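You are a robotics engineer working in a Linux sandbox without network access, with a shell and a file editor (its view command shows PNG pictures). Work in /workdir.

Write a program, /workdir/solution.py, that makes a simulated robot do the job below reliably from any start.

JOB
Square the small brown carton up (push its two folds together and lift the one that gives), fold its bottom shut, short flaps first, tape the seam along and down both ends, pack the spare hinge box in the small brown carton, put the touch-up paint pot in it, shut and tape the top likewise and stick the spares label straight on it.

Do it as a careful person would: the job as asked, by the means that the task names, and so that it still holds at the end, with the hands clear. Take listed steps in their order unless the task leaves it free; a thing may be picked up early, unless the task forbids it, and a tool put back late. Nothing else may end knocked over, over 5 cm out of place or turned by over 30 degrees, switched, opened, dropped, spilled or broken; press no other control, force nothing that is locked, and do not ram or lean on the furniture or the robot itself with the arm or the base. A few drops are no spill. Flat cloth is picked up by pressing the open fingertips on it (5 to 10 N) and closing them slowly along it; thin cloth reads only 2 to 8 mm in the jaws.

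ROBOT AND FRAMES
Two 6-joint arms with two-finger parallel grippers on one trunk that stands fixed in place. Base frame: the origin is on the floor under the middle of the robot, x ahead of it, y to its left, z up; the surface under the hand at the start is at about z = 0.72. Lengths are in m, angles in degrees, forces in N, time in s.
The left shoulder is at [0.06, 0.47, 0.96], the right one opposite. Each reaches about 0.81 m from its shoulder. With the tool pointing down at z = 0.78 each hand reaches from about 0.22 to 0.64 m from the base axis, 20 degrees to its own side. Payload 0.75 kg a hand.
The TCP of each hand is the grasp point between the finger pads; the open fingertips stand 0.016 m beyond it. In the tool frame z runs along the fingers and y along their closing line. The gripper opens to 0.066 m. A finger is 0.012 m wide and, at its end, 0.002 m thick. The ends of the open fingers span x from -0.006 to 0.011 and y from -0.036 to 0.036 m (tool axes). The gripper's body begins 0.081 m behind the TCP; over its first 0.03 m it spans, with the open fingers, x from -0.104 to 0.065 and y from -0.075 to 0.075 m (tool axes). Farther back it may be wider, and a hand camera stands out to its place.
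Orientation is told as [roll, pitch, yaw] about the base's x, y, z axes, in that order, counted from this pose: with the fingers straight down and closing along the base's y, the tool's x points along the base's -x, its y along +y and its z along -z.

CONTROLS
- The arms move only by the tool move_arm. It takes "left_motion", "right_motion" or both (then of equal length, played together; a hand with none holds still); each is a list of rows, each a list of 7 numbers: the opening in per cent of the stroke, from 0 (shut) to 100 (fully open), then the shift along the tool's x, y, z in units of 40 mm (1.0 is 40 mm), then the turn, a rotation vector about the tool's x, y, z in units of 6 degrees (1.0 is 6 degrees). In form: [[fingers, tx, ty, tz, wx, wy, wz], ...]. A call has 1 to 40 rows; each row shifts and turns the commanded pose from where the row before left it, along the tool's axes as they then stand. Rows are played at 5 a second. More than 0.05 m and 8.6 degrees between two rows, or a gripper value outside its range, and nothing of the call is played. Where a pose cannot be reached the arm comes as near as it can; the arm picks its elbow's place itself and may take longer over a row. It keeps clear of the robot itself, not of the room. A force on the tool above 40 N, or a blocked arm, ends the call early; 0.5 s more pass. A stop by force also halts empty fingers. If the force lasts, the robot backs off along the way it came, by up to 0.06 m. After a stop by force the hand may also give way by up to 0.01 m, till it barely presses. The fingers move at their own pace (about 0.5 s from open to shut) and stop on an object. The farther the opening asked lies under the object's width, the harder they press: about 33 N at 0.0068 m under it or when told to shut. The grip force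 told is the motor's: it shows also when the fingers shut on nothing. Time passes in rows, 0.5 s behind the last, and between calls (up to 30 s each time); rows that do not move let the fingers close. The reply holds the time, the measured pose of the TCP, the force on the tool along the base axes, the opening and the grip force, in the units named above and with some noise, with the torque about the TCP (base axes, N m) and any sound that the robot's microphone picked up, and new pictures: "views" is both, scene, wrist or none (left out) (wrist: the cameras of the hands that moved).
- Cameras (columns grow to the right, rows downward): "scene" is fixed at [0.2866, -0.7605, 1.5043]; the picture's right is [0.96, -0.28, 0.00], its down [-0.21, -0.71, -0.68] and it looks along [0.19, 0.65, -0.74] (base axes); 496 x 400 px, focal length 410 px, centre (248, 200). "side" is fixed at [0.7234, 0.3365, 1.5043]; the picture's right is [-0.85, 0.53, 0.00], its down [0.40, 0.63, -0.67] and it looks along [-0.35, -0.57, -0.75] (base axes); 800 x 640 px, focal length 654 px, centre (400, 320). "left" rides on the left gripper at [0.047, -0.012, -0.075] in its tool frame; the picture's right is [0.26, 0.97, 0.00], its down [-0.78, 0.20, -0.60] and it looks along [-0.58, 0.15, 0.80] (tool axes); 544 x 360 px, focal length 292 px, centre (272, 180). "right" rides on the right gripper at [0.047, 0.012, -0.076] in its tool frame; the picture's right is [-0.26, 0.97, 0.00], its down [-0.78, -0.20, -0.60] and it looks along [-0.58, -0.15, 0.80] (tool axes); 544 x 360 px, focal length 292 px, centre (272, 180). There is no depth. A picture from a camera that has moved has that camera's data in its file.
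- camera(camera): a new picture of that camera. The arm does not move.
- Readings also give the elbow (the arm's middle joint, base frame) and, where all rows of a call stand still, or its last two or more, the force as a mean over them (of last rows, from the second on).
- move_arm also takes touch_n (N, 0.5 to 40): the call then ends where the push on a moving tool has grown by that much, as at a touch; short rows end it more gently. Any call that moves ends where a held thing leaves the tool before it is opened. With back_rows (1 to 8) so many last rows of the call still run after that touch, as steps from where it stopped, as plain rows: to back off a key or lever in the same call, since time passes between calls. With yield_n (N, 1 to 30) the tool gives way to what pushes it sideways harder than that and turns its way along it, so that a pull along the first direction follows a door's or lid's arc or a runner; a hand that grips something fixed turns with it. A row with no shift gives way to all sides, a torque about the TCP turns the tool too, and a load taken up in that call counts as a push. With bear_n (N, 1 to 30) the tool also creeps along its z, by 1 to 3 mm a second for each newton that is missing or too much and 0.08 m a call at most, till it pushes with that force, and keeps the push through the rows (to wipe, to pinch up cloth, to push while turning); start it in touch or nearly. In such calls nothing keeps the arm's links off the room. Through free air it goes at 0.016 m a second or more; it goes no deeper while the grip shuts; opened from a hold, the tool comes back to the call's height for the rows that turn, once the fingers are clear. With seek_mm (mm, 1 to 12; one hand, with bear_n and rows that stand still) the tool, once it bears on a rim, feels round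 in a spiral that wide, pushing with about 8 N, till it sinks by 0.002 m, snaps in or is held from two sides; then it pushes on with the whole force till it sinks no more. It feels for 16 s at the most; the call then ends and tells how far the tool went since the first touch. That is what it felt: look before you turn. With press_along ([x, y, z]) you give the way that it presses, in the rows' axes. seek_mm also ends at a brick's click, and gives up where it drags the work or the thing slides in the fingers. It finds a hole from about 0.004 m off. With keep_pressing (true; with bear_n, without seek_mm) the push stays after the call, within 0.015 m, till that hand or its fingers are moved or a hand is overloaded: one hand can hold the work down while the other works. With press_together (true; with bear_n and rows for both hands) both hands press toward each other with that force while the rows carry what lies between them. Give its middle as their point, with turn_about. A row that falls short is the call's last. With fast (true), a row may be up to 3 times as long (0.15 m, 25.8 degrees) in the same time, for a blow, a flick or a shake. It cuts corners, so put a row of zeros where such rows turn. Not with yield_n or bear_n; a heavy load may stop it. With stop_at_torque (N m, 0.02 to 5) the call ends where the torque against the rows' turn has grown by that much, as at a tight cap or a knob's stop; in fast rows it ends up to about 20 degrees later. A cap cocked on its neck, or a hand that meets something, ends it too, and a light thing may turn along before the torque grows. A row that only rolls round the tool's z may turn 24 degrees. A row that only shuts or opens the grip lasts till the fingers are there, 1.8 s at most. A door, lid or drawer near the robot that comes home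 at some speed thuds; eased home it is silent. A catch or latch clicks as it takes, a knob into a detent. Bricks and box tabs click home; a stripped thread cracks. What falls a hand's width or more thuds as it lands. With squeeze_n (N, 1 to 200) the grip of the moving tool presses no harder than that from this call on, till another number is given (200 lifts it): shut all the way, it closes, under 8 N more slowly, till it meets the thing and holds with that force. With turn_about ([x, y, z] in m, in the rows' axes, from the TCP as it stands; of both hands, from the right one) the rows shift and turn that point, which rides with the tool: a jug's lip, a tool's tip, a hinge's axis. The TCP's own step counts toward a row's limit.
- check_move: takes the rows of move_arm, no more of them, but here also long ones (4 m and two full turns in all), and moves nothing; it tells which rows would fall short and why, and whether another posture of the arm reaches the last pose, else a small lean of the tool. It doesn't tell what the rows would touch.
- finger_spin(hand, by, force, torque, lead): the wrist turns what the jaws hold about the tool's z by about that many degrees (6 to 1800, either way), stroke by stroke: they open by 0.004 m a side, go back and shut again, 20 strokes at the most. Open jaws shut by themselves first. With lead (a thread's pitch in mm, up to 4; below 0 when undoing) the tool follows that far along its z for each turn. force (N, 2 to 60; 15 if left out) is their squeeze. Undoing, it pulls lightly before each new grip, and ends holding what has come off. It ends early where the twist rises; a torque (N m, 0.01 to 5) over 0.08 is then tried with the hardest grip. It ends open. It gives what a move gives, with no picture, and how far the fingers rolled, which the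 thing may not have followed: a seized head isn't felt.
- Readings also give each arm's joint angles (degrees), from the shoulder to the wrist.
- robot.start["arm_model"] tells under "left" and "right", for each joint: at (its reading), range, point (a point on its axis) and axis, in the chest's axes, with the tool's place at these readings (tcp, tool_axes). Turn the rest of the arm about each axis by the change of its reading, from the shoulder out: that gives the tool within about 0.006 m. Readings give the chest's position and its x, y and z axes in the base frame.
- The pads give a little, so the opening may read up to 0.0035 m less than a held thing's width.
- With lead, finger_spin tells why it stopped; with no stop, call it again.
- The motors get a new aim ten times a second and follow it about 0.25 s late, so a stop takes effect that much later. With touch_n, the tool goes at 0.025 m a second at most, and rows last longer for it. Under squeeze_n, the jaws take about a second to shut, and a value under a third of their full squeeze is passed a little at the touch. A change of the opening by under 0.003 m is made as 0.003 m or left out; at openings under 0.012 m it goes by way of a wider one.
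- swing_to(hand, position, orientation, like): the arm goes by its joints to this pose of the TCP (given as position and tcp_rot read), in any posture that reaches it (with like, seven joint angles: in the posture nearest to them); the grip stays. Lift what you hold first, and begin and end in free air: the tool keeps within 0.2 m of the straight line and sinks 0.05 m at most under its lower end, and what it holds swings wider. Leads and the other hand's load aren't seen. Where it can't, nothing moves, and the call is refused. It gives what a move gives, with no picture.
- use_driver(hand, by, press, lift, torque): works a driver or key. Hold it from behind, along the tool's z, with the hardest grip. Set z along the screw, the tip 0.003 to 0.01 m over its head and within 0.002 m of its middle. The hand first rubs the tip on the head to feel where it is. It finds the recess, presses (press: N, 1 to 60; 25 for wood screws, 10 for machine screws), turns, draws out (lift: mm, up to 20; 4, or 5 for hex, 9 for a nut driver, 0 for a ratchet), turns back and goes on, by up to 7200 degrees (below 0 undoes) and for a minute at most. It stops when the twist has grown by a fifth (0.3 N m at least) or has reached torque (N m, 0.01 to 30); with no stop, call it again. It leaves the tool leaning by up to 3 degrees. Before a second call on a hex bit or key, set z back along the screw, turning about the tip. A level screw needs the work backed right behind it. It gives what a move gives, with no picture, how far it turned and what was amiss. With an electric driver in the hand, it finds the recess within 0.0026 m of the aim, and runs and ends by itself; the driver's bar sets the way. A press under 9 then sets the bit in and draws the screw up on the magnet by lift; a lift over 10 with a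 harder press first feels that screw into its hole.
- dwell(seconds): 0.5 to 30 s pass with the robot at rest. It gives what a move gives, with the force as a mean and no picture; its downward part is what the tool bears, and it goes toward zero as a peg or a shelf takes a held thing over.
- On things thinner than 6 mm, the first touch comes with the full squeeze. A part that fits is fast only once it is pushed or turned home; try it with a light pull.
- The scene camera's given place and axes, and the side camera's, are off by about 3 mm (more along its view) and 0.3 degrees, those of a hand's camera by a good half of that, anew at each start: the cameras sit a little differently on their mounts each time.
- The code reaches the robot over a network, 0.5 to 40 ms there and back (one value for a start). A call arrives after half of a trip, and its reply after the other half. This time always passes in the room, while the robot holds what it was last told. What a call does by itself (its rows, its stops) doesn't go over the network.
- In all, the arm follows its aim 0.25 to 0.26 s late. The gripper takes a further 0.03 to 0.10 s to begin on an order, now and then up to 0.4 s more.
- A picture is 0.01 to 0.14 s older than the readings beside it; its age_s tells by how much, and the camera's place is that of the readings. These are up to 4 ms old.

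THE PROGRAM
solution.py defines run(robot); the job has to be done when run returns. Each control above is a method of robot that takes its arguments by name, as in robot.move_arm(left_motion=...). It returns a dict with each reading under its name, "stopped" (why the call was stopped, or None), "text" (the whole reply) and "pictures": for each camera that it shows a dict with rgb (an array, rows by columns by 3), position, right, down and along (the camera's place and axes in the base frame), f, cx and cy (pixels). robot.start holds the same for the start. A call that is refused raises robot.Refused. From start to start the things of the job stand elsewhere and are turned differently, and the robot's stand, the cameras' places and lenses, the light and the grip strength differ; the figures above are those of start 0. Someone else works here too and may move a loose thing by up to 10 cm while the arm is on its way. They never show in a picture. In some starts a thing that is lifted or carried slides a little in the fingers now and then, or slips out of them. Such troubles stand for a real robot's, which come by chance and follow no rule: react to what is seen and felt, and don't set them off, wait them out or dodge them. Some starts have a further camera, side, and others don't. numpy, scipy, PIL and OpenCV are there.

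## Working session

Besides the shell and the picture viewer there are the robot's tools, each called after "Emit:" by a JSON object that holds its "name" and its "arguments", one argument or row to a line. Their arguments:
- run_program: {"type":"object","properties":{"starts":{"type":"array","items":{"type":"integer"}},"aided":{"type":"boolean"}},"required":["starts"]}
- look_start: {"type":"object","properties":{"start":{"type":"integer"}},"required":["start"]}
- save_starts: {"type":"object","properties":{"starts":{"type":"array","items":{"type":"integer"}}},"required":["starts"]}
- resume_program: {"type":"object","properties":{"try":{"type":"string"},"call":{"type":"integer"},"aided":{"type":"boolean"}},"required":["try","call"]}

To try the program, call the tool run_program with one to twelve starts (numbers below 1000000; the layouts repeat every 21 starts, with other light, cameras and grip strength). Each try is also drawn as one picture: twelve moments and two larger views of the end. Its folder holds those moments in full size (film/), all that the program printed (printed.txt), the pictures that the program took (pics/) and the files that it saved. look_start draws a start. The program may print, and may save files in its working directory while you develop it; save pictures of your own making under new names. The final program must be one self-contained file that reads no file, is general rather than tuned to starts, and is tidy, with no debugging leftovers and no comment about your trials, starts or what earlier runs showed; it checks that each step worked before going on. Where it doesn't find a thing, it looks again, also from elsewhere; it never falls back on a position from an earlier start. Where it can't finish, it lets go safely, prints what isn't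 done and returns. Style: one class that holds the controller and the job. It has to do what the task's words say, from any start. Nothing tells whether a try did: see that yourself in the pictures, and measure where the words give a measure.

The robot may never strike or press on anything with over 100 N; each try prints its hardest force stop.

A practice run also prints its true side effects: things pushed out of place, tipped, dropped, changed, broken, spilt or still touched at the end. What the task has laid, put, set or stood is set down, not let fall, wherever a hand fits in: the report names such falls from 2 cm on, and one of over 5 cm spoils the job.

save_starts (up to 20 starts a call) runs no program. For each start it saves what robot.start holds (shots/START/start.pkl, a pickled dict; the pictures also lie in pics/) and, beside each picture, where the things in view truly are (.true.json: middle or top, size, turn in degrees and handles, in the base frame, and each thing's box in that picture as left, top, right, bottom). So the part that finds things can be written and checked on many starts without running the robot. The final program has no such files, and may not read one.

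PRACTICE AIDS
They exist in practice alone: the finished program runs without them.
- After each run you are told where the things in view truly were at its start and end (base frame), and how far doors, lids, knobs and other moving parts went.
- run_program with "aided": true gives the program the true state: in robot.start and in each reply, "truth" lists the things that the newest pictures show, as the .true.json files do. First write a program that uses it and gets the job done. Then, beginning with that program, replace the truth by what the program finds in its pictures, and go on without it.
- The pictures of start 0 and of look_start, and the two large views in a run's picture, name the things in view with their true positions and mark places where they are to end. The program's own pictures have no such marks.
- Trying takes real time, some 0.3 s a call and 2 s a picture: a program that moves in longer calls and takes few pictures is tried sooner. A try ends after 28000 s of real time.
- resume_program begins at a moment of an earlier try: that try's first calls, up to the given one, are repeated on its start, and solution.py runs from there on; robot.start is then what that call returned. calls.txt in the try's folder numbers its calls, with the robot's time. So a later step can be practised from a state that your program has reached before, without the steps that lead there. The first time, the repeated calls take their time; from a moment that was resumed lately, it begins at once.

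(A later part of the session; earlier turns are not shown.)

```bash
cd /workdir && cat src/d_shapes.py src/e_fit.py
```

```text
# ------------------------------------------------------------------ the carton

# A place on the table is (x, y, heading). The lying carton's is the middle of the wall that it lies on,
# heading from its bottom to its top; the standing carton's is its middle, heading along its seam.
LONG, SHORT, WALL, CARD, FLAP = 0.24, 0.17, 0.101, 0.0035, 0.085
END = LONG / 2 + CARD
# How high the walls reach when the carton stands on its open flaps, and on its shut bottom.
HIGH_RIM, LOW_RIM = 0.1865, 0.103


def axes(place):
    a = vec(cosd(place[2]), sind(place[2]), 0)
    return a, np.cross(Z, a)


def at(place, along=0.0, across=0.0, height=0.0):
    a, b = axes(place)
    return vec(place[0], place[1], TABLE + height) + a * along + b * across


def moved(place, along=0.0, across=0.0):
    return vec(*at(place, along, across)[:2], place[2])


def tube_panels(middle, R, shear, flaps):
    """The carton's walls and flaps as (corner, side, side), in the middle of the card's thickness.

    R's x runs along the tube, its y along the first long wall, its z from that wall's middle into the tube.
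    flaps: for both ends, how far each wall's flap is folded in.
    """
    slant = vec(0, -cosd(shear), sind(shear)) * SHORT
    corners = [Y * LONG / 2, -Y * LONG / 2, -Y * LONG / 2 + slant, Y * LONG / 2 + slant]
    panels = []
    for k in range(4):
        start, side = corners[k], corners[(k + 1) % 4] - corners[k]
        run = unit(side)
        out = np.cross(X, run)
        start = start + out * CARD / 2
        panels.append((start - X * WALL / 2, side, X * WALL))
        for end, folds in zip((-1, 1), flaps):
            hinge = start + run * 0.001 + X * end * (WALL / 2 - CARD * (k % 2))
            panels.append((hinge, side - run * 0.002, (X * end * cosd(folds[k]) - out * sind(folds[k])) * FLAP))
    panels = np.array(panels) @ R.T
    panels[:, 0] += middle
    return panels


def lying_panels(place, shear):
    return tube_panels(at(place, height=CARD), rot(Z, place[2]), shear, np.zeros((2, 4)))


def standing_panels(place, rim, flaps, shear=90.0):
    """flaps: how far the upper ones are folded in; the right, near, left and far one."""
    a, b = axes(place)
    middle = at(place, SHORT / 2 * cosd(shear), -SHORT / 2 * sind(shear), rim - WALL / 2)
    return tube_panels(middle, frame(b, x=Z), shear, (np.full(4, 90.0 if rim < WALL + FLAP / 2 else 0.0), flaps))


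def balls_on(panels, radius=0.002):
    """Small balls all over some panels."""
    grid = np.array([(1, u, v) for u in np.linspace(0, 1, 6) for v in (0, 0.5, 1)])
    points = (grid @ panels).reshape(-1, 3)
    return np.column_stack([points, np.full(len(points), radius)])


# ------------------------------------------------------------------ hand poses

def fingertip(point, R, x=0.0, y=0.0):
    """The pose that puts the fingers' end, at (x, y) in the tool's axes, on a point."""
    return point - R @ vec(x, y, TIP), R


def leaning(toward, tilt):
    """Tool axes for a hand that points down and leans toward a side, its camera on that side."""
    return frame(-Z * cosd(tilt) - unit(toward) * sind(tilt), x=toward)


def shifted(pose, step):
    return pose[0] + step, pose[1]


def backed(pose, by):
    return shifted(pose, -pose[1][:, 2] * by)


def both(poses, change, *arguments):
    return {hand: change(pose, *arguments) for hand, pose in poses.items()}


def ways(*stops):
    """Each hand's list of poses, from a list of {hand: pose}."""
    return {hand: [stop[hand] for stop in stops] for hand in stops[0]}


def places_between(start, end, n):
    return [start + (end - start) * k / n for k in range(n + 1)]


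def balls_at(pose, opening=0.066):
    return placed_balls(pose, hand_balls(opening))


# The ways in which the contents may come to rest, and their sizes then. The fingers close on the second.
SIZES = {'box': (0.085, 0.052, 0.042), 'box on its side': (0.085, 0.042, 0.052),
         'box on its end': (0.042, 0.052, 0.085),
         'pot': (0.05, 0.051, 0.056), 'pot on its side': (0.056, 0.05, 0.052)}
# The things as blocks (middle, size) in the axes of their places.
BULK = {
    **{lie: [((0, 0, size[2] / 2), size)] for lie, size in SIZES.items()},
    'gun': [((0, 0, 0.029), (0.1, 0.108, 0.058)), ((0.079, -0.044, 0.029), (0.08, 0.055, 0.058)),
            ((-0.121, -0.027, 0.025), (0.137, 0.022, 0.05))],
    'feeder': [((0, 0.0264, 0.0375), (0.12, 0.118, 0.075)), ((0, -0.045, 0.075), (0.076, 0.026, 0.004))],
    'leaflet': [((0, 0.0125 * k, 0.033 + 0.066 * k), (0.42, 0.193 - 0.025 * k, 0.066)) for k in range(4)],
}


# The tape gun's axes, from the middle of its roll: x away from its handle, y away from its roller, z up as it lies.
GUN_HEIGHT = 0.029
ROLLER, ROLLER_RADIUS = vec(0.105, -0.059, 0), 0.013
GUN_GRASP = vec(-0.082, -0.027, -0.006), frame([sind(38), 0, -cosd(38)], y=-Y)
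HANDLE = np.array([(x, y, 0.0165) for x, y in ((-0.125, -0.037), (-0.06, -0.037), (-0.06, -0.017), (-0.125, -0.017))])
GUN_BALLS = np.array([(0, 0, 0, 0.06), (0.105, -0.059, 0, 0.03), (0.064, -0.039, 0, 0.03),
                      (-0.166, -0.027, 0, 0.025), (-0.096, -0.027, 0, 0.025)])
NOTHING = np.zeros((0, 4))


def compose(outer, inner):
    return outer[0] + outer[1] @ inner[0], outer[1] @ inner[1]


def inverse(pose):
    return -pose[1].T @ pose[0], pose[1].T


def placed_balls(pose, balls):
    return np.column_stack([pose[0] + balls[:, :3] @ pose[1].T, balls[:, 3]])


def gun_at(place, along, height, slope):
    """The gun's pose with its roller over the seam, its body rising by slope degrees from the near end."""
    a = axes(place)[0]
    x, y = a * cosd(slope) - Z * sind(slope), a * sind(slope) + Z * cosd(slope)
    R = np.column_stack([x, y, np.cross(x, y)])
    return at(place, along, 0, height) - R @ ROLLER, R


# ------------------------------------------------------------------ fitting shapes to pictures

# A shape is (edges, panels): the segments that show as edges, and the parallelograms that may hide them.
TURNS = 12
CHANNELS = np.array([(1 / 3, 1 / 3, 1 / 3), (1.5, -1.5, 0), (0, 1, -1)], np.float32)


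def edge_maps(view, level):
    """For each direction, how much more like a straight edge each pixel is than its surroundings.
    The picture is halved level times."""
    if ('edges', level) not in view:
        rgb, free = view['rgb'].astype(np.float32), cv2.erode(view['free'], np.ones((5, 5)))
        for _ in range(level):
            rgb, free = cv2.pyrDown(rgb), free[::2, ::2]
        smooth = cv2.GaussianBlur(cv2.transform(np.log(rgb + 20), CHANNELS), (0, 0), 0.6)
        gx, gy = cv2.Sobel(smooth, -1, 1, 0), cv2.Sobel(smooth, -1, 0, 1)
        v, u = np.mgrid[-5:6, -5:6]
        maps = []
        for k in range(TURNS):
            c, s = float(cosd(180 * k / TURNS)), float(sind(180 * k / TURNS))
            streak = np.exp(-((u * c + v * s) / 3.8) ** 2 - ((v * c - u * s) / 0.8) ** 2)
            across = cv2.filter2D(gy * c - gx * s, -1, streak / streak.sum())
            maps.append(cv2.GaussianBlur(cv2.transform(across * across, np.ones((1, 3))), (0, 0), 1.2))
        strongest = np.max(maps, axis=0)
        scale = cv2.dilate(strongest, np.ones((5, 5))) + 8 * np.percentile(strongest[free > 0], 30) + 1e-4
        maps = [m / scale for m in maps]
        maps = np.array([(m - cv2.blur(m, (15, 15))) * free * 127 for m in maps]).astype(np.int8)
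        view['edges', level] = np.pad(maps, ((0, 0), (1, 1), (1, 1))), np.pad(free, 1)
    return view['edges', level]


def pieces(edges, length):
    """The edges cut into pieces: their middles, and their spans from end to end."""
    spans = edges[:, 1] - edges[:, 0]
    counts = np.maximum(np.round(np.linalg.norm(spans, axis=1) / length), 1).astype(int)
    which = np.repeat(np.arange(len(edges)), counts)
    share = (np.arange(len(which)) - (np.cumsum(counts) - counts)[which] + 0.5) / counts[which]
    return edges[which, 0] + spans[which] * share[:, None], spans[which] / counts[which, None]


def in_sight(eye, points, panels):
    """Which points no panel hides from an eye."""
    normals = np.cross(panels[:, 1], panels[:, 2])
    normals /= np.linalg.norm(normals, axis=1, keepdims=True)
    own_axes = np.linalg.inv(np.stack([panels[:, 1], panels[:, 2], normals], axis=1))
    start, ends = (eye - panels[:, :1]) @ own_axes, (points - panels[:, :1]) @ own_axes
    behind = (start[..., 2] * ends[..., 2] < 0) & (np.abs(ends[..., 2]) > 0.0015)
    hits = start + (ends - start) * (start[..., 2] / np.where(behind, start[..., 2] - ends[..., 2], 1))[..., None]
    return ~(behind & (np.abs(hits[..., :2] - 0.5).max(-1) < 0.5)).any(0)


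def support(views, shape, shifts, blur):
    """How well the pictures show a shape's edges, within about blur metres, at each of some shifts;
    and how much of the edges is in view there."""
    edges, panels = shape
    scores, amounts = np.zeros(len(shifts)), np.zeros(len(shifts))
    for view in views:
        pixel = np.percentile(np.linalg.norm(edges - view['p'], axis=2), 20) / view['f']
        middles, spans = pieces(edges, max(8 * pixel, 1.5 * blur))
        seen = in_sight(view['p'], middles, panels) & ((middles - view['p']) @ view['R'][:, 2] > 0.03)
        if not seen.any():
            continue
        points = middles[seen]
        runs = project(view, points + spans[seen] / 2) - project(view, points - spans[seen] / 2)
        turns = np.round(np.arctan2(runs[:, 1], runs[:, 0]) / np.pi * TURNS).astype(int) % TURNS
        weights = np.float32(np.minimum(np.hypot(*runs.T), 20))
        level = int(np.clip(np.round(np.log2(blur / pixel / 2.6)), 0, 3))
        maps, free = edge_maps(view, level)
        d = np.float32((points - view['p']) @ view['R']) + np.float32(shifts @ view['R'])[:, None]
        zoom = np.float32(view['f'] / 2 ** level) / np.maximum(d[..., 2], 0.01)
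        u, v = (np.clip(d[..., k] * zoom + np.float32(view['c'][k] / 2 ** level + 1.5), 0, free.shape[1 - k] - 1)
                .astype(np.int32) for k in (0, 1))
        scores += maps[turns, v, u] @ weights / 127
        amounts += free[v, u] @ weights
    return scores, amounts


def fit(views, shape_of, guess, spans, steps, plane=(X, Y)):
    """The numbers within guess +- spans at which a shape fits the pictures best, and how well: 1 is perfect.
    The first two numbers shift the shape along the plane's axes."""
    def scan(centre, spans, steps):
        ranges = [np.arange(-round(span / step), round(span / step) + 1) * step for span, step in zip(spans, steps)]
        shifts, found = np.array(list(itertools.product(*ranges[:2]))), []
        for rest in itertools.product(*ranges[2:]):
            scores, amounts = support(views, shape_of(centre + (0, 0, *rest)), shifts @ np.array(plane), steps[0])
            k = scores.argmax()
            found.append((scores[k], centre + (*shifts[k], *rest), scores[k] / (amounts[k] + 100)))
        return sorted(found, key=lambda one: -one[0])

    def refined(one, fractions):
        for fraction in fractions:
            one = scan(one[1], steps * fraction * (2, 2, *[1] * (len(steps) - 2)), steps * fraction)[0]
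        return one

    steps, starts = np.array(steps, float), []
    for one in scan(np.array(guess, float), spans, steps):
        if len(starts) < 4 and all((np.abs(one[1] - other[1]) > 1.5 * steps).any() for other in starts):
            starts.append(one)
    best = max((refined(one, (1 / 2, 1 / 3)) for one in starts), key=lambda one: one[0])
    return refined(best, (1 / 4, 1 / 8, 1 / 8))[1:]


def rims(panels):
    """The four edges of each panel: the one at its corner and first side, the opposite one, and the two others."""
    corners = np.array([(1, 0, 0), (1, 1, 0), (1, 0, 1), (1, 1, 1)]) @ panels
    return corners[:, [(0, 1), (2, 3), (0, 2), (1, 3)]]


def carton_shape(panels):
    """The walls' creases, the flaps' free edges but for a shut seam, and the creases of the flaps that are folded."""
    edges = rims(panels).reshape(4, 3, 4, 2, 3)
    walls, flaps = panels[::3], panels.reshape(4, 3, 3, 3)[:, 1:]
    folded = np.abs(np.einsum('ki,kfi->kf', walls[:, 2], flaps[:, :, 2])) < WALL * FLAP * cosd(20)
    seam = folded[0] & folded[2] & np.array([True, False, True, False])[:, None]
    showing = edges[:, 0, 2], edges[:, 1:, 2:].reshape(-1, 2, 3), edges[:, 1:, 1][~seam], edges[:, 1:, 0][folded]
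    return np.vstack(showing), panels


def flap_fold(views, place, rim, flaps, shear, k):
    """How far the standing carton's upper flap k is folded in, and how well its edges show."""
    def trial(fold, blur):
        panels = standing_panels(place, rim, np.where(np.arange(4) == k, fold, flaps), shear)
        scores, amounts = support(views, (rims(panels[[3 * k + 2]])[0, 1:], panels), np.zeros((1, 3)), blur)
        return scores[0], fold, scores[0] / (amounts[0] + 100)
    rough = max(trial(fold, 0.005) for fold in range(-21, 140 if k % 2 else 100, 3))[1]
    return max(trial(fold, 0.002) for fold in range(rough - 3, rough + 4))[1:]


def cuboid(middle, size):
    corner, sides = np.array(middle) - np.array(size) / 2, np.diag(size)
    panels = np.array([(corner + far * sides[k], sides[k - 1], sides[k - 2]) for k in range(3) for far in (0, 1)])
    return rims(panels)[:, :2].reshape(-1, 2, 3), panels


def drum(x, y, radius, *heights, n=24):
    """An upright cylinder with a circle at each of the heights."""
    ring = np.array([(x + radius * cosd(a), y + radius * sind(a), 0) for a in np.linspace(0, 360, n + 1)])
    low, high = Z * (min(heights) - 0.001), Z * max(heights)
    edges = [(a + Z * height, b + Z * height) for a, b in zip(ring, ring[1:]) for height in heights]
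    ring = ring[::n // 12]
    panels = [(a + low, b - a, high - low) for a, b in zip(ring, ring[1:])]
    panels += [(a + high, b - a, c - a) for a, b, c in zip(ring, ring[1:], ring[7:])]
    return np.array(edges), np.array(panels)


def joined(*shapes):
    return tuple(np.vstack(parts) for parts in zip(*shapes))


def posed(shape, pose):
    panels = shape[1] @ pose[1].T
    panels[:, 0] += pose[0]
    return shape[0] @ pose[1].T + pose[0], panels


def sheet_of(corner, side, other_side):
    panels = np.array([(corner, side, other_side)])
    return rims(panels)[0], panels


# The things in the axes of their places, from the table up. The pot on its side heads toward its lid.
POT = joined(drum(0, 0, 0.026, 0.043, 0.056), drum(0, 0, 0.024, 0))
POT_FLANKS = np.array([[(0, y, 0), (0, y, 0.056)] for y in (-0.025, 0.025)]), np.zeros((0, 3, 3))
SHAPES = {
    **{lie: cuboid(*BULK[lie][0]) for lie in SIZES if lie.startswith('box')},
    'pot': POT,
    'pot on its side': posed(joined(POT, POT_FLANKS), (vec(-0.028, 0, 0.0255), rot(Y, 90))),
    'gun': joined(drum(0, 0, 0.054, 0.006, 0.054, n=48), drum(0, 0, 0.0375, 0.054),
                  sheet_of((-0.1865, -0.037, 0.046), X * 0.123, Y * 0.02), drum(0.104, -0.06, 0.012, 0.056, n=12)),
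    'feeder': joined(sheet_of((-0.038, -0.057, 0.075), X * 0.076, Y * 0.114),
                     cuboid((0, 0.028, 0.036), (0.11, 0.11, 0.072))),
    'leaflet': sheet_of((-0.21, -0.0965, 0.002), X * 0.42, vec(0, 0.134, 0.263)),
}
LABEL = sheet_of((-0.057, -0.038, 0), X * 0.114, Y * 0.076)
THINGS = ('box', 'pot', 'gun', 'feeder', 'leaflet')
# How far a thing may be turned: at first, and between two looks; and in what steps that is tried.
TURNED = {'box': (90, 90, 15), 'box on its side': (90, 90, 15), 'box on its end': (90, 90, 15), 'pot': (0, 0, 1),
          'pot on its side': (180, 180, 20), 'gun': (180, 48, 8), 'feeder': (180, 48, 12), 'leaflet': (48, 0, 4)}
ALL_OVER, MOVED = ((0.56, -0.26), (0.3, 0.54)), (0.132, 0.132)


def shape_at(lie, place):
    return posed(SHAPES[lie], (at(place), rot(Z, place[2])))


def fit_thing(lie, views, near=None, walls=None):
    """Where a thing shows best in some pictures, and how well: anywhere on the table, near a place,
    or on the floor of a carton with these walls."""
    def inside(place):
        return joined(posed(shape_at(lie, place), (Z * 0.005, np.eye(3))), (np.zeros((0, 2, 3)), walls))

    first, later, step = TURNED[lie]
    if walls is not None:
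        return fit(views, inside, near, (0.1, 0.1, first), (0.012, 0.012, step))
    guess, spans = ((*ALL_OVER[0], -90), (*ALL_OVER[1], first)) if near is None else (near, (*MOVED, later))
    return fit(views, lambda place: shape_at(lie, place), guess, spans, (0.012, 0.012, step))


def red_outline(view):
    """The pixels round the largest red patch of a picture, but for those on its border or round a highlight."""
    red, green, blue = np.moveaxis(np.log(cv2.GaussianBlur(view['rgb'].astype(np.float32), (0, 0), 1.2) + 12), 2, 0)
    mask = cv2.morphologyEx(np.uint8(red - green - np.abs(green - blue) > 0.38), cv2.MORPH_OPEN, np.ones((15, 15)))
    outlines = cv2.findContours(mask, cv2.RETR_EXTERNAL, cv2.CHAIN_APPROX_NONE)[0]
    outline = max(outlines, key=cv2.contourArea, default=np.zeros((1, 1, 2), np.int32))
    hull = cv2.convexHull(outline)
    return np.array([(u, v) for u, v in outline[:, 0].tolist()
                     if 0 < v < len(mask) - 1 and cv2.pointPolygonTest(hull, (u, v), True) < 7]).reshape(-1, 2)


def snapped(view, pixels, normals, reach):
    """Pixels moved along their normals, by up to reach, onto the steepest step in the picture."""
    offsets, rgb = np.arange(-reach, reach + 0.1, 0.25), cv2.GaussianBlur(view['rgb'].astype(np.float32), (0, 0), 0.8)
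    lines = [(pixels + normals[:, ::-1] * (-aside, aside))[:, None] + normals[:, None] * offsets[:, None]
             for aside in (-3, -1.5, 0, 1.5, 3)]
    profiles = sum(cv2.remap(rgb, np.float32(line), None, cv2.INTER_CUBIC) for line in lines)
    k = np.linalg.norm(profiles[:, 4:] - profiles[:, :-4], axis=2).argmax(1) + 2
    return (pixels + normals * offsets[k, None])[(k > 2) & (k < len(offsets) - 3)]


def gun_in_hand(view, tool, before):
    """The gun's pose in the tool's axes, from its red handle between the fingers; or None.
    It may have slid, and have sunk about the closing line from its pose before."""
    def in_hand(x):
        return compose((vec(x[0], x[3], x[1]), rot(Y, -x[2])), inverse(GUN_GRASP))

    def beyond(x):
        """How far each pixel of the outline lies outside the handle's sides and end, and their normals."""
        p, R = compose(tool, in_hand(x))
        corners = project(view, p + HANDLE @ R.T)
        normals = np.array([unit((b - a)[::-1] * (-1, 1)) for a, b in zip(corners, corners[1:])])
        return np.einsum('pki,ki->pk', outline[:, None] - corners[:3], normals), normals

    def misses(x):
        return np.concatenate([beyond(x)[0].max(1), x / spread])

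    sunk = min(0.5 - np.degrees(log_rot(before[1] @ GUN_GRASP[1]))[1], 17)
    bounds = (-1, -1, sunk, -1), (1, 1, 19, 1)
    outline, x, spread = red_outline(view), vec(0, 0, sunk + 1, 0), vec(0.01, 0.01, 10, 0.002)
    for scales, reach in (((20, 4, 1.5), 6), ((2, 0.7), 3), ((2, 0.7), 0)):
        for scale in scales:
            x = least_squares(misses, x, bounds=bounds, x_scale=spread, loss='cauchy', f_scale=scale).x
        out, normals = beyond(x)
        if np.sum(np.abs(out.max(1)) < 3) < 150:
            return None
        if reach:
            normals, straight = normals[out.argmax(1)], np.sort(out, axis=1)[:, 1] < -12
            outline = snapped(view, (outline - normals * out.max(1)[:, None])[straight], normals[straight], reach)
    return in_hand(x)


def colour_at(view, points, panels):
    """The middling colour of some points in a picture, as logarithms; not a number unless most are in view."""
    pixels = np.round(project(view, points)).astype(int)
    seen = in_sight(view['p'], points, panels) & (pixels >= 0).all(1) & (pixels < view['free'].shape[::-1]).all(1)
    u, v = pixels[seen].T
    colours = view['rgb'][v, u][view['free'][v, u] > 0]
    return np.log(np.median(colours, axis=0) + 4) if len(colours) > 0.6 * len(points) else np.full(3, np.nan)


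def tape_shows(views, pose, panels):
    """How much more orange a face of the carton is on both sides of the seam than farther from it.
    The pose lies on the seam, with its y across it and its z out of the face."""
    patch = np.array([(x, y, 0) for x in (-0.004, 0, 0.004) for y in (-0.002, 0, 0.002)])
    gains = [0.0]
    for view in views:
        if pose[1][:, 2] @ unit(view['p'] - pose[0]) > 0.2:
            orange = np.array([colour_at(view, pose[0] + (patch + Y * y) @ pose[1].T, panels) @ (1, 0, -1)
                               for y in (-0.007, 0.007, -0.055, 0.055)])
            gains.append(orange[:2].min() - np.fmin(*orange[2:]))
    return np.nanmax(gains)
```

```bash
cd /workdir && grep -h "^#[0-9]* cal" runs/08[4589]*/trace.txt runs/091*/trace.txt | awk '{print $3}' | sort -n | tr '\n' ' '; echo; grep -n "calibrate" src/*.py
```

```text
2865 3169 3194 3222 3245 3254 3284 3317 3346 3502 3511 3540 3542 3565 3603 3620 3733 3739 3789 3817 3907 3940 3960 4081 4138 4140 4140 4245 4273 4471 4547 4554 4567 4662 
src/m_ctl.py:39:    """Controller and job. Poses are true poses (p, R) in the base frame; the arms' errors are calibrated out."""
src/m_ctl.py:455:    def calibrate(self, views):
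src/n_find.py:37:        self.calibrate(views)
src/n_find.py:53:        """Finds the flat carton, and shifts the calibrated frame up or down until it lies on the table."""
```

```bash
cd /workdir && ls && wc -l src/*.py && cat src/t_job.py && cat dev/dev.py
```

```text
L
b.sh
dev
dry.py
dryall.sh
mk.py
old
pics
runs
shots
solution.py
src
start0
tmp
tools_montage.py
   175 src/a_geom.py
    76 src/b_cam.py
    42 src/c_body.py
   146 src/d_shapes.py
   272 src/e_fit.py
   479 src/m_ctl.py
   181 src/n_find.py
   252 src/p_square.py
   162 src/q_flaps.py
   262 src/r_tape.py
   189 src/s_pack.py
    70 src/t_job.py
  2306 total

    # ----- the job

    def back_off(self, hand):
        """Eases a hand off, opens it unless it carries something, and takes it clear."""
        with suppress(Mishap):
            self.stay(**{hand: np.zeros(3)})
            if not self.held[hand] and self.opening(hand) > 0.0012:
                self.fingers(**{hand: OPEN}, squeeze_n=200)
        for step in (Z * 0.04 if self.held[hand] else Z * 0.015 - self.aim(hand)[1][:, 2] * 0.04, Z * 0.07, Z * 0.07):
            if self.clearance(hand, self.goal[hand]) < 0.03:
                with suppress(Mishap):
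                    self.shift(hand, step, 0.5)

    def recover(self):
        """After a mishap: takes the hands clear, empties the right one and sees how the carton stands."""
        for hand in HANDS:
            self.back_off(hand)
        if self.held['right']:
            self.put_back('right')
        free = [hand for hand in HANDS if not self.held[hand]]
        self.see_carton(*free)
        if self.flaps[::2].max() > 85 and not (self.taped or any(self.taped_at(along) for along in (-0.08, 0, 0.08))):
            self.flaps[::2] = np.minimum(self.flaps[::2], 45)
            self.see_carton(*free)

    def persist(self, step, *arguments):
        """Does a step, going on from what is seen after each mishap."""
        for _ in range(5):
            try:
                return step(*arguments)
            except Mishap as why:
                print(f'Going on after a mishap: {why}.')
                self.recover()
        return step(*arguments)

    def work(self):
        steps = [('squaring the carton up', self.square_up),
                 ('standing it bottom up', self.stand_up),
                 ('shutting and taping its bottom', self.shut_and_tape),
                 ('turning it over', self.turn_over),
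                 ('packing the hinge box', self.pack, 'box'),
                 ('packing the paint pot', self.pack, 'pot'),
                 ('shutting and taping its top', self.shut_and_tape),
                 ('sticking the label on', self.stick_label),
                 ('putting the tape gun back', self.tidy_gun)]
        try:
            self.see_all()
            while steps:
                self.persist(*steps[0][1:])
                steps.pop(0)
        except Mishap as why:
            print(f'Giving up: {why}.')
        for hand in HANDS:
            self.back_off(hand)
        for hand in HANDS:
            with suppress(Mishap):
                if self.held[hand]:
                    self.put_back(hand)
                self.withdraw(hand)
        for step in steps:
            print(f'Not done: {step[0]}.')
        for doubt in self.doubts:
            print(f'In doubt: {doubt}.')
        if not steps:
            print('The carton is packed, taped and labelled.')


def run(robot):
    Job(robot).work()


import pickle, base64, traceback, copy, time
np.set_printoptions(precision=3,suppress=True,linewidth=200)
NAMES=dict(box='spare hinge box',pot='touch-up paint pot',gun='red tape gun',feeder='spares label',leaflet='carton leaflet')
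def I(v,k=1): return '['+' '.join(str(int(round(x*k))) for x in v)+']'
def PL(p): return I((p[0]*1000,p[1]*1000,*p[2:]))
QS=[]
_fit,_flap_fold,_tape_shows=fit,flap_fold,tape_shows
def fit(*a,**k):
    r=_fit(*a,**k); QS.append(r[1]); return r
FF=[]
def flap_fold(*a):
    r=_flap_fold(*a); FF.append(f'{a[-1]}:{r[0]}/{r[1]*100:.0f}'); return r
SO=[]; FT=[]; _fit_thing=fit_thing
def fit_thing(lie,views,near=None,walls=None):
    if not views or DRY: return near,0
    r=_fit_thing(lie,views,near,walls); FT.append(f'{r[1]*100:.0f}'); return r
DRY=[]
def tape_shows(*a):
    r=_tape_shows(*a); SO.append(r); return r
class Dev(Job):
    def __init__(s,robot):
        s.T={}; s.n=0; s.states={}; s.shots=[]; s.trace=open('trace.txt','w'); s.dry=type(robot).__name__=='R'; s.stage=0; DRY.extend([1]*s.dry)
        Job.__init__(s,robot)
        if STATE: s.__dict__.update(min((pickle.loads(base64.b64decode(x)) for x in STATE),key=lambda d:abs(d.get('time',0)-robot.start['time_s'])*(('time' in d))+sum(np.abs(d['goal'][h]-s.joints(h)).sum() for h in HANDS)+100*norm(vec(*d['T']['C']['centre'])-next((vec(*t['centre']) for t in robot.start.get('truth',[]) if t['name']=='small brown carton'),vec(*d['T']['C']['centre'])))))
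        s.truth(robot.start); s.aided=bool(robot.start.get('truth'))
    def note_(s,*a,loud=False):
        print(f'#{s.n}',*a,file=s.trace,flush=True)
        if loud: print(f'#{s.n}',*a)
    def truth(s,r):
        for t in r.get('truth') or []: s.T[t['name'].replace('small brown carton','C')]=t
    def snap(s): s.states[s.n]=pickle.dumps({k:v for k,v in s.__dict__.items() if k not in('robot','reply','states','views','shots','trace','dry','aided')})
    def where(s,n=1):
        f=[f for f in traceback.extract_stack() if f.name not in('call','play','move','shift','travel','swing','settle','fingers','look','where','look_at','<listcomp>','see_carton','roll_to','bear_on','pick_out','let_go','take_route','send')]
        return ' '.join(f'{g.name}:{g.lineno}' for g in f[-n:])
    def call(s,control,**kw):
        r=Job.call(s,control,**kw); s.n+=1; s.time=s.reply['time_s']; s.truth(r)
        if r['stopped']: s.note_('STOP',s.where(),r['stopped'][:90],loud='fold_short' not in s.where() or 'left the tool' not in r['stopped'])
        for l in r['text'].split('\n'):
            if 'joints allow' in l: pass
            elif l.split(':')[0] not in KNOWN and not l.startswith(('left_','right_','stopped')):
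                s.note_('TEXT',s.where(),l[:140],loud='rip' not in l and 'snap' not in l)
        if control=='move_arm' and not s.dry:
            e=lambda h:h[0].upper()+I(s.pose(h)[0]-s.aim(h)[0],1000)+I(s.force(h)) if h+'_motion' in kw else ''
            s.note_(s.where(),s.brief(),*map(e,HANDS),s.extra())
        s.snap(); return r
    def roomiest(s,best,bulk,*a):
        p=Job.roomiest(s,best,bulk,*a); f=traceback.extract_stack()[-2]; s.note_('room',f.name,PL(p),I([s.gap([b]) for b in bulk(p)],1000)); return p
    def brief(s):
        T=s.T; C=T.get('C')
        if not C or 'C left wall' not in T: return ''
        return f"C{I(C['centre'],1000)} {C['yaw']:.0f} t{C['tilt']:.0f} w{T['C left wall']['now']:.0f}"
    def play(s,*a,**k):
        ok=Job.play(s,*a,**k); s.snap()
        if s.dry:
            for h,qs in a[0].items():
                if len(qs) and min(q[2] for q in qs)<52 and 'survey' not in s.where(): print('WARN q3',h,round(min(q[2] for q in qs)),s.where())
        return ok
    def persist(s,step,*a):
        s.stage+=1; s.note_('STEP',step.__name__,*a,f"t={s.reply['time_s']:.0f}"); return Job.persist(s,step,*a)
    def recover(s):
        import sys
        s.note_('RECOVER',[f'{f.name}:{f.lineno}' for f in traceback.extract_tb(sys.exc_info()[2])[1:]],s.brief(),loud=True)
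        if s.dry: raise RuntimeError('dry mishap')
        Job.recover(s)
    def keep(s,kind,views,**more):
        if s.dry: return
        V=[{k:(cv2.imencode('.png',v[k])[1] if k in('rgb','free') else v[k]) for k in v if k!='features' and k[0]!='edges'} for v in views]
        st={k:copy.deepcopy(s.__dict__.get(k)) for k in('place','shear','lying','rim','flaps','things','error')}
        s.shots.append(dict(kind=kind,n=s.n,views=V,T=copy.deepcopy(s.T),state=st,**more))
    def true_thing(s,name):
        t=s.T[NAMES[name]]; p=vec(*t['centre'][:2],t['yaw']); return moved(p,.036,.009) if name=='gun' else p
    def thing_err(s,name,place):
        if NAMES[name] not in s.T: return np.zeros(3)
        e=place-s.true_thing(name); e[2]=wrap(e[2],dict(box=180,pot=1).get(name,360)); return e
    def true_carton(s):
        T=s.T; C=T['C']; shear=T['C left wall']['now']
        if C['tilt']<30 or C['tilt']>150: return dict(lying=True,place=vec(*C['centre'][:2],wrap(C['yaw']+90)),shear=shear)
        g=lambda k:vec(*T['C '+k]['centre']); l,r=g('left wall'),g('right wall'); m=(l+r)/2
        a=(r-l)*vec(1,1,0); sign=1 if a[0]-a[1]>0 else -1; a=a*sign
        up='bottom' if g('back bottom flap')[2]>g('back top flap')[2] else 'top'
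        side=lambda k:(g('back wall')-m)@np.cross(Z,a)>0
        order=['back' if not side(0) else 'front','left' if sign>0 else 'right','back' if side(0) else 'front','right' if sign>0 else 'left']
        return dict(lying=False,place=vec(*m[:2],heading(a)),shear=shear,rim=HIGH_RIM if m[2]>.82 else LOW_RIM,flaps=vec(*[T[f'C {k} {up} flap']['now'] for k in order]))
    def calibrate(s,views):
        n=Job.calibrate(s,views); s.keep('survey',views); s.note_('cal',n,*[s.error[h][6:12].round(1) for h in HANDS]); return n
    def see_all(s):
        if s.dry:
            s.survey(); s.__dict__.update(s.true_carton()); s.note_carton()
            for n in NAMES:
                if NAMES[n] in s.T: s.note(n,s.true_thing(n))
            s.spare_place=s.things['box']
            return
        Job.see_all(s); s.snap()
        if s.aided: s.note_('all',PL(s.place-s.true_carton()['place']),*[n+PL(s.thing_err(n,p)) for n,p in sorted(s.things.items())],loud=True)
    def find_flat_carton(s,views):
        z=s.error['left'][14]; ok=Job.find_flat_carton(s,views); s.note_('level',round(s.error['left'][14]-z,1),I(QS,100)); return ok
    def fit_carton(s,views,spans):
        if s.dry: return vec(*s.place,s.shear),1
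        if spans[0]<.03 or spans[0]>.2: s.keep('carton',views)
        x,q=Job.fit_carton(s,views,spans); s.cq=s.__dict__.get('cq',[])[-2:]+[q]; return x,q
    def see_carton(s,*hands,**k):
        guess=s.place; s.cq=[]; FF.clear(); Job.see_carton(s,*hands,**k); s.snap()
        if s.dry: return
        out=['see',s.where(),PL(s.place),round(s.shear),'off',PL(s.place-guess),'q',I(s.cq,100),*FF]; loud=False
        if s.aided:
            t=s.true_carton(); e=s.place-t['place']; out+=['err',PL(e),round(t['shear']),I(t.get('flaps',[]))]
            loud=norm(e[:2])>.012 or abs(e[2])>3 or (s.lying and abs(s.shear-t['shear'])>4) or len(s.cq)>2 or norm((s.place-guess)[:2])>.03
            if not s.lying and not t['lying'] and np.abs(np.minimum(s.flaps,90)-np.minimum(t['flaps'],90)).max()>10: loud=True
        s.note_(*out,loud=loud)
    def pick_out(s,name,views,near,*a):
        if s.dry: return True
        s.keep(name,views); FT.clear(); ok=Job.pick_out(s,name,views,near,*a); e=s.thing_err(name,s.things[name]); t=s.T.get(NAMES[name],{})
        s.note_('thing',s.where(2),s.lie[name],len(views),*FT,'err'+PL(e),f"t{t.get('tilt')}",loud=not ok or s.lie[name]!=name or s.aided and (norm(e[:2])>.013 or abs(e[2])>5)); s.snap()
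        return ok
    def still_there(s,name,hand):
        if s.dry: return True
        ok=Job.still_there(s,name,hand); s.note_('still',name,round(QS[-1],2),PL(s.thing_err(name,s.things[name])),loud=QS[-1]<.26); return ok
    def pose(s,hand): return s.aim(hand) if s.dry and s.held['right']=='gun' and hand in s.goal else Job.pose(s,hand)
    def true_in_hand(s):
        g=s.T['red tape gun']; ce=vec(*g['centre']); hd=vec(*g['handles'][0]); p,R=s.pose('right'); v=-R[:,1]
        u=unit(ce-hd-v*.017); v=unit(v-u*(u@v)); return compose(inverse((p,R)),(ce+u*.036+v*.009,np.column_stack([u,v,np.cross(u,v)])))
    def hold_gun(s,in_hand):
        if not s.held['right'] and not s.dry: s.keep('gun closed',[s.look('right')],in_hand=s.true_in_hand() if s.aided else None,got=in_hand)
        Job.hold_gun(s,in_hand)
    def see_gun_in_hand(s):
        if s.dry:
            import os
            s.hold_gun(compose((np.zeros(3),rot(Y,float(os.environ.get('DROOP',0)))),inverse(GUN_GRASP))); return
        V=[s.look(n) for n in ('right','left','scene')]; h=s.true_in_hand() if s.aided else None
        s.keep('gun held',V,in_hand=h,tool=s.pose('right')); Job.see_gun_in_hand(s); s.snap()
        f=lambda h:I(inverse(h)[0],1000)+f' {np.degrees(np.arcsin(h[1][2,0])):.1f}'
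        s.note_('gun in hand',f(s.in_hand),*(['true',f(h),'roller err',I(h[1].T@(s.in_hand[0]+s.in_hand[1]@ROLLER-h[0]-h[1]@ROLLER),1000)] if s.aided else []),loud='tape_far' in s.where(2))
    def taped_at(s,along):
        ok=Job.taped_at(s,along); s.note_('tape',along,round(SO[-1],2),loud=not ok and not s.dry); return ok or s.dry
    def label_in(s,views,pose,k):
        if s.dry: return 0,.19
        if not s.label_laid: s.keep('label held',views)
        r=Job.label_in(views,pose,k); s.note_('label',round(r[0],1),round(r[1],2),s.extra() if s.label_laid else '',loud=s.label_laid); return r
    def span(s):
        d=Job.span(s); s.note_('span',round(d*1000)); return d+(.1 if s.dry and 'pinch' in s.where(2) else 0)
    def extra(s):
        if s.lying or 'C right wall' not in s.T: return ''
        try: t=s.true_carton()
        except KeyError: return ''
        if t['lying']: return ''
        out=PL(t['place'])+I(t['flaps']); loc=lambda p:I(rot(Z,-t['place'][2])@(p-at(t['place'],height=t['rim']+.0022)),1000)
        if s.held.get('right')=='gun':
            h=s.true_in_hand(); ce,Rg=compose(s.pose('right'),h)
            out+=' roller'+loc(ce+Rg@ROLLER)+f' GAM{np.degrees(np.arcsin(h[1][2,0])):.0f} m'+I(s.roller(),1000)+f" F{s.pushing('right',-axes(s.place)[0]):.1f} Z{s.pushing('right',-Z):.1f}/{-(s.aim('right')[1]@s.press['right'])[2]:.0f} B{np.degrees(np.arcsin(-Rg[2,0])):.0f}"
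        elif s.held.get('right'):
            g=s.T[NAMES[s.held['right']]]; ce=vec(*g['centre']); p,R=s.pose('right'); out+=' at'+loc(ce)+' inhand'+I(R.T@(ce-p),1000)+f" t{g['tilt']}"
        if s.held.get('left') or 'label' in s.way_back:
            g=s.T['spares label']; ce=vec(*g['centre']); p,R=s.pose('left'); out+=' label'+loc(ce)+' inhand'+I(R.T@(ce-p),1000)+f" y{g['yaw']} t{g['tilt']}"
        return out
KNOWN={'stops so far','time_s','chest position','chest axes','taken'}
def run(robot):
    c=Dev(robot)
    try: experiment(c)
    except Exception as e: print('ERROR',[f'{f.name}:{f.lineno}' for f in traceback.extract_tb(e.__traceback__)[1:]],repr(e))
    if not c.dry: pickle.dump(c.states,open('states.pkl','wb')); pickle.dump(c.shots,open('shots.pkl','wb'))
    c.trace.close()
```

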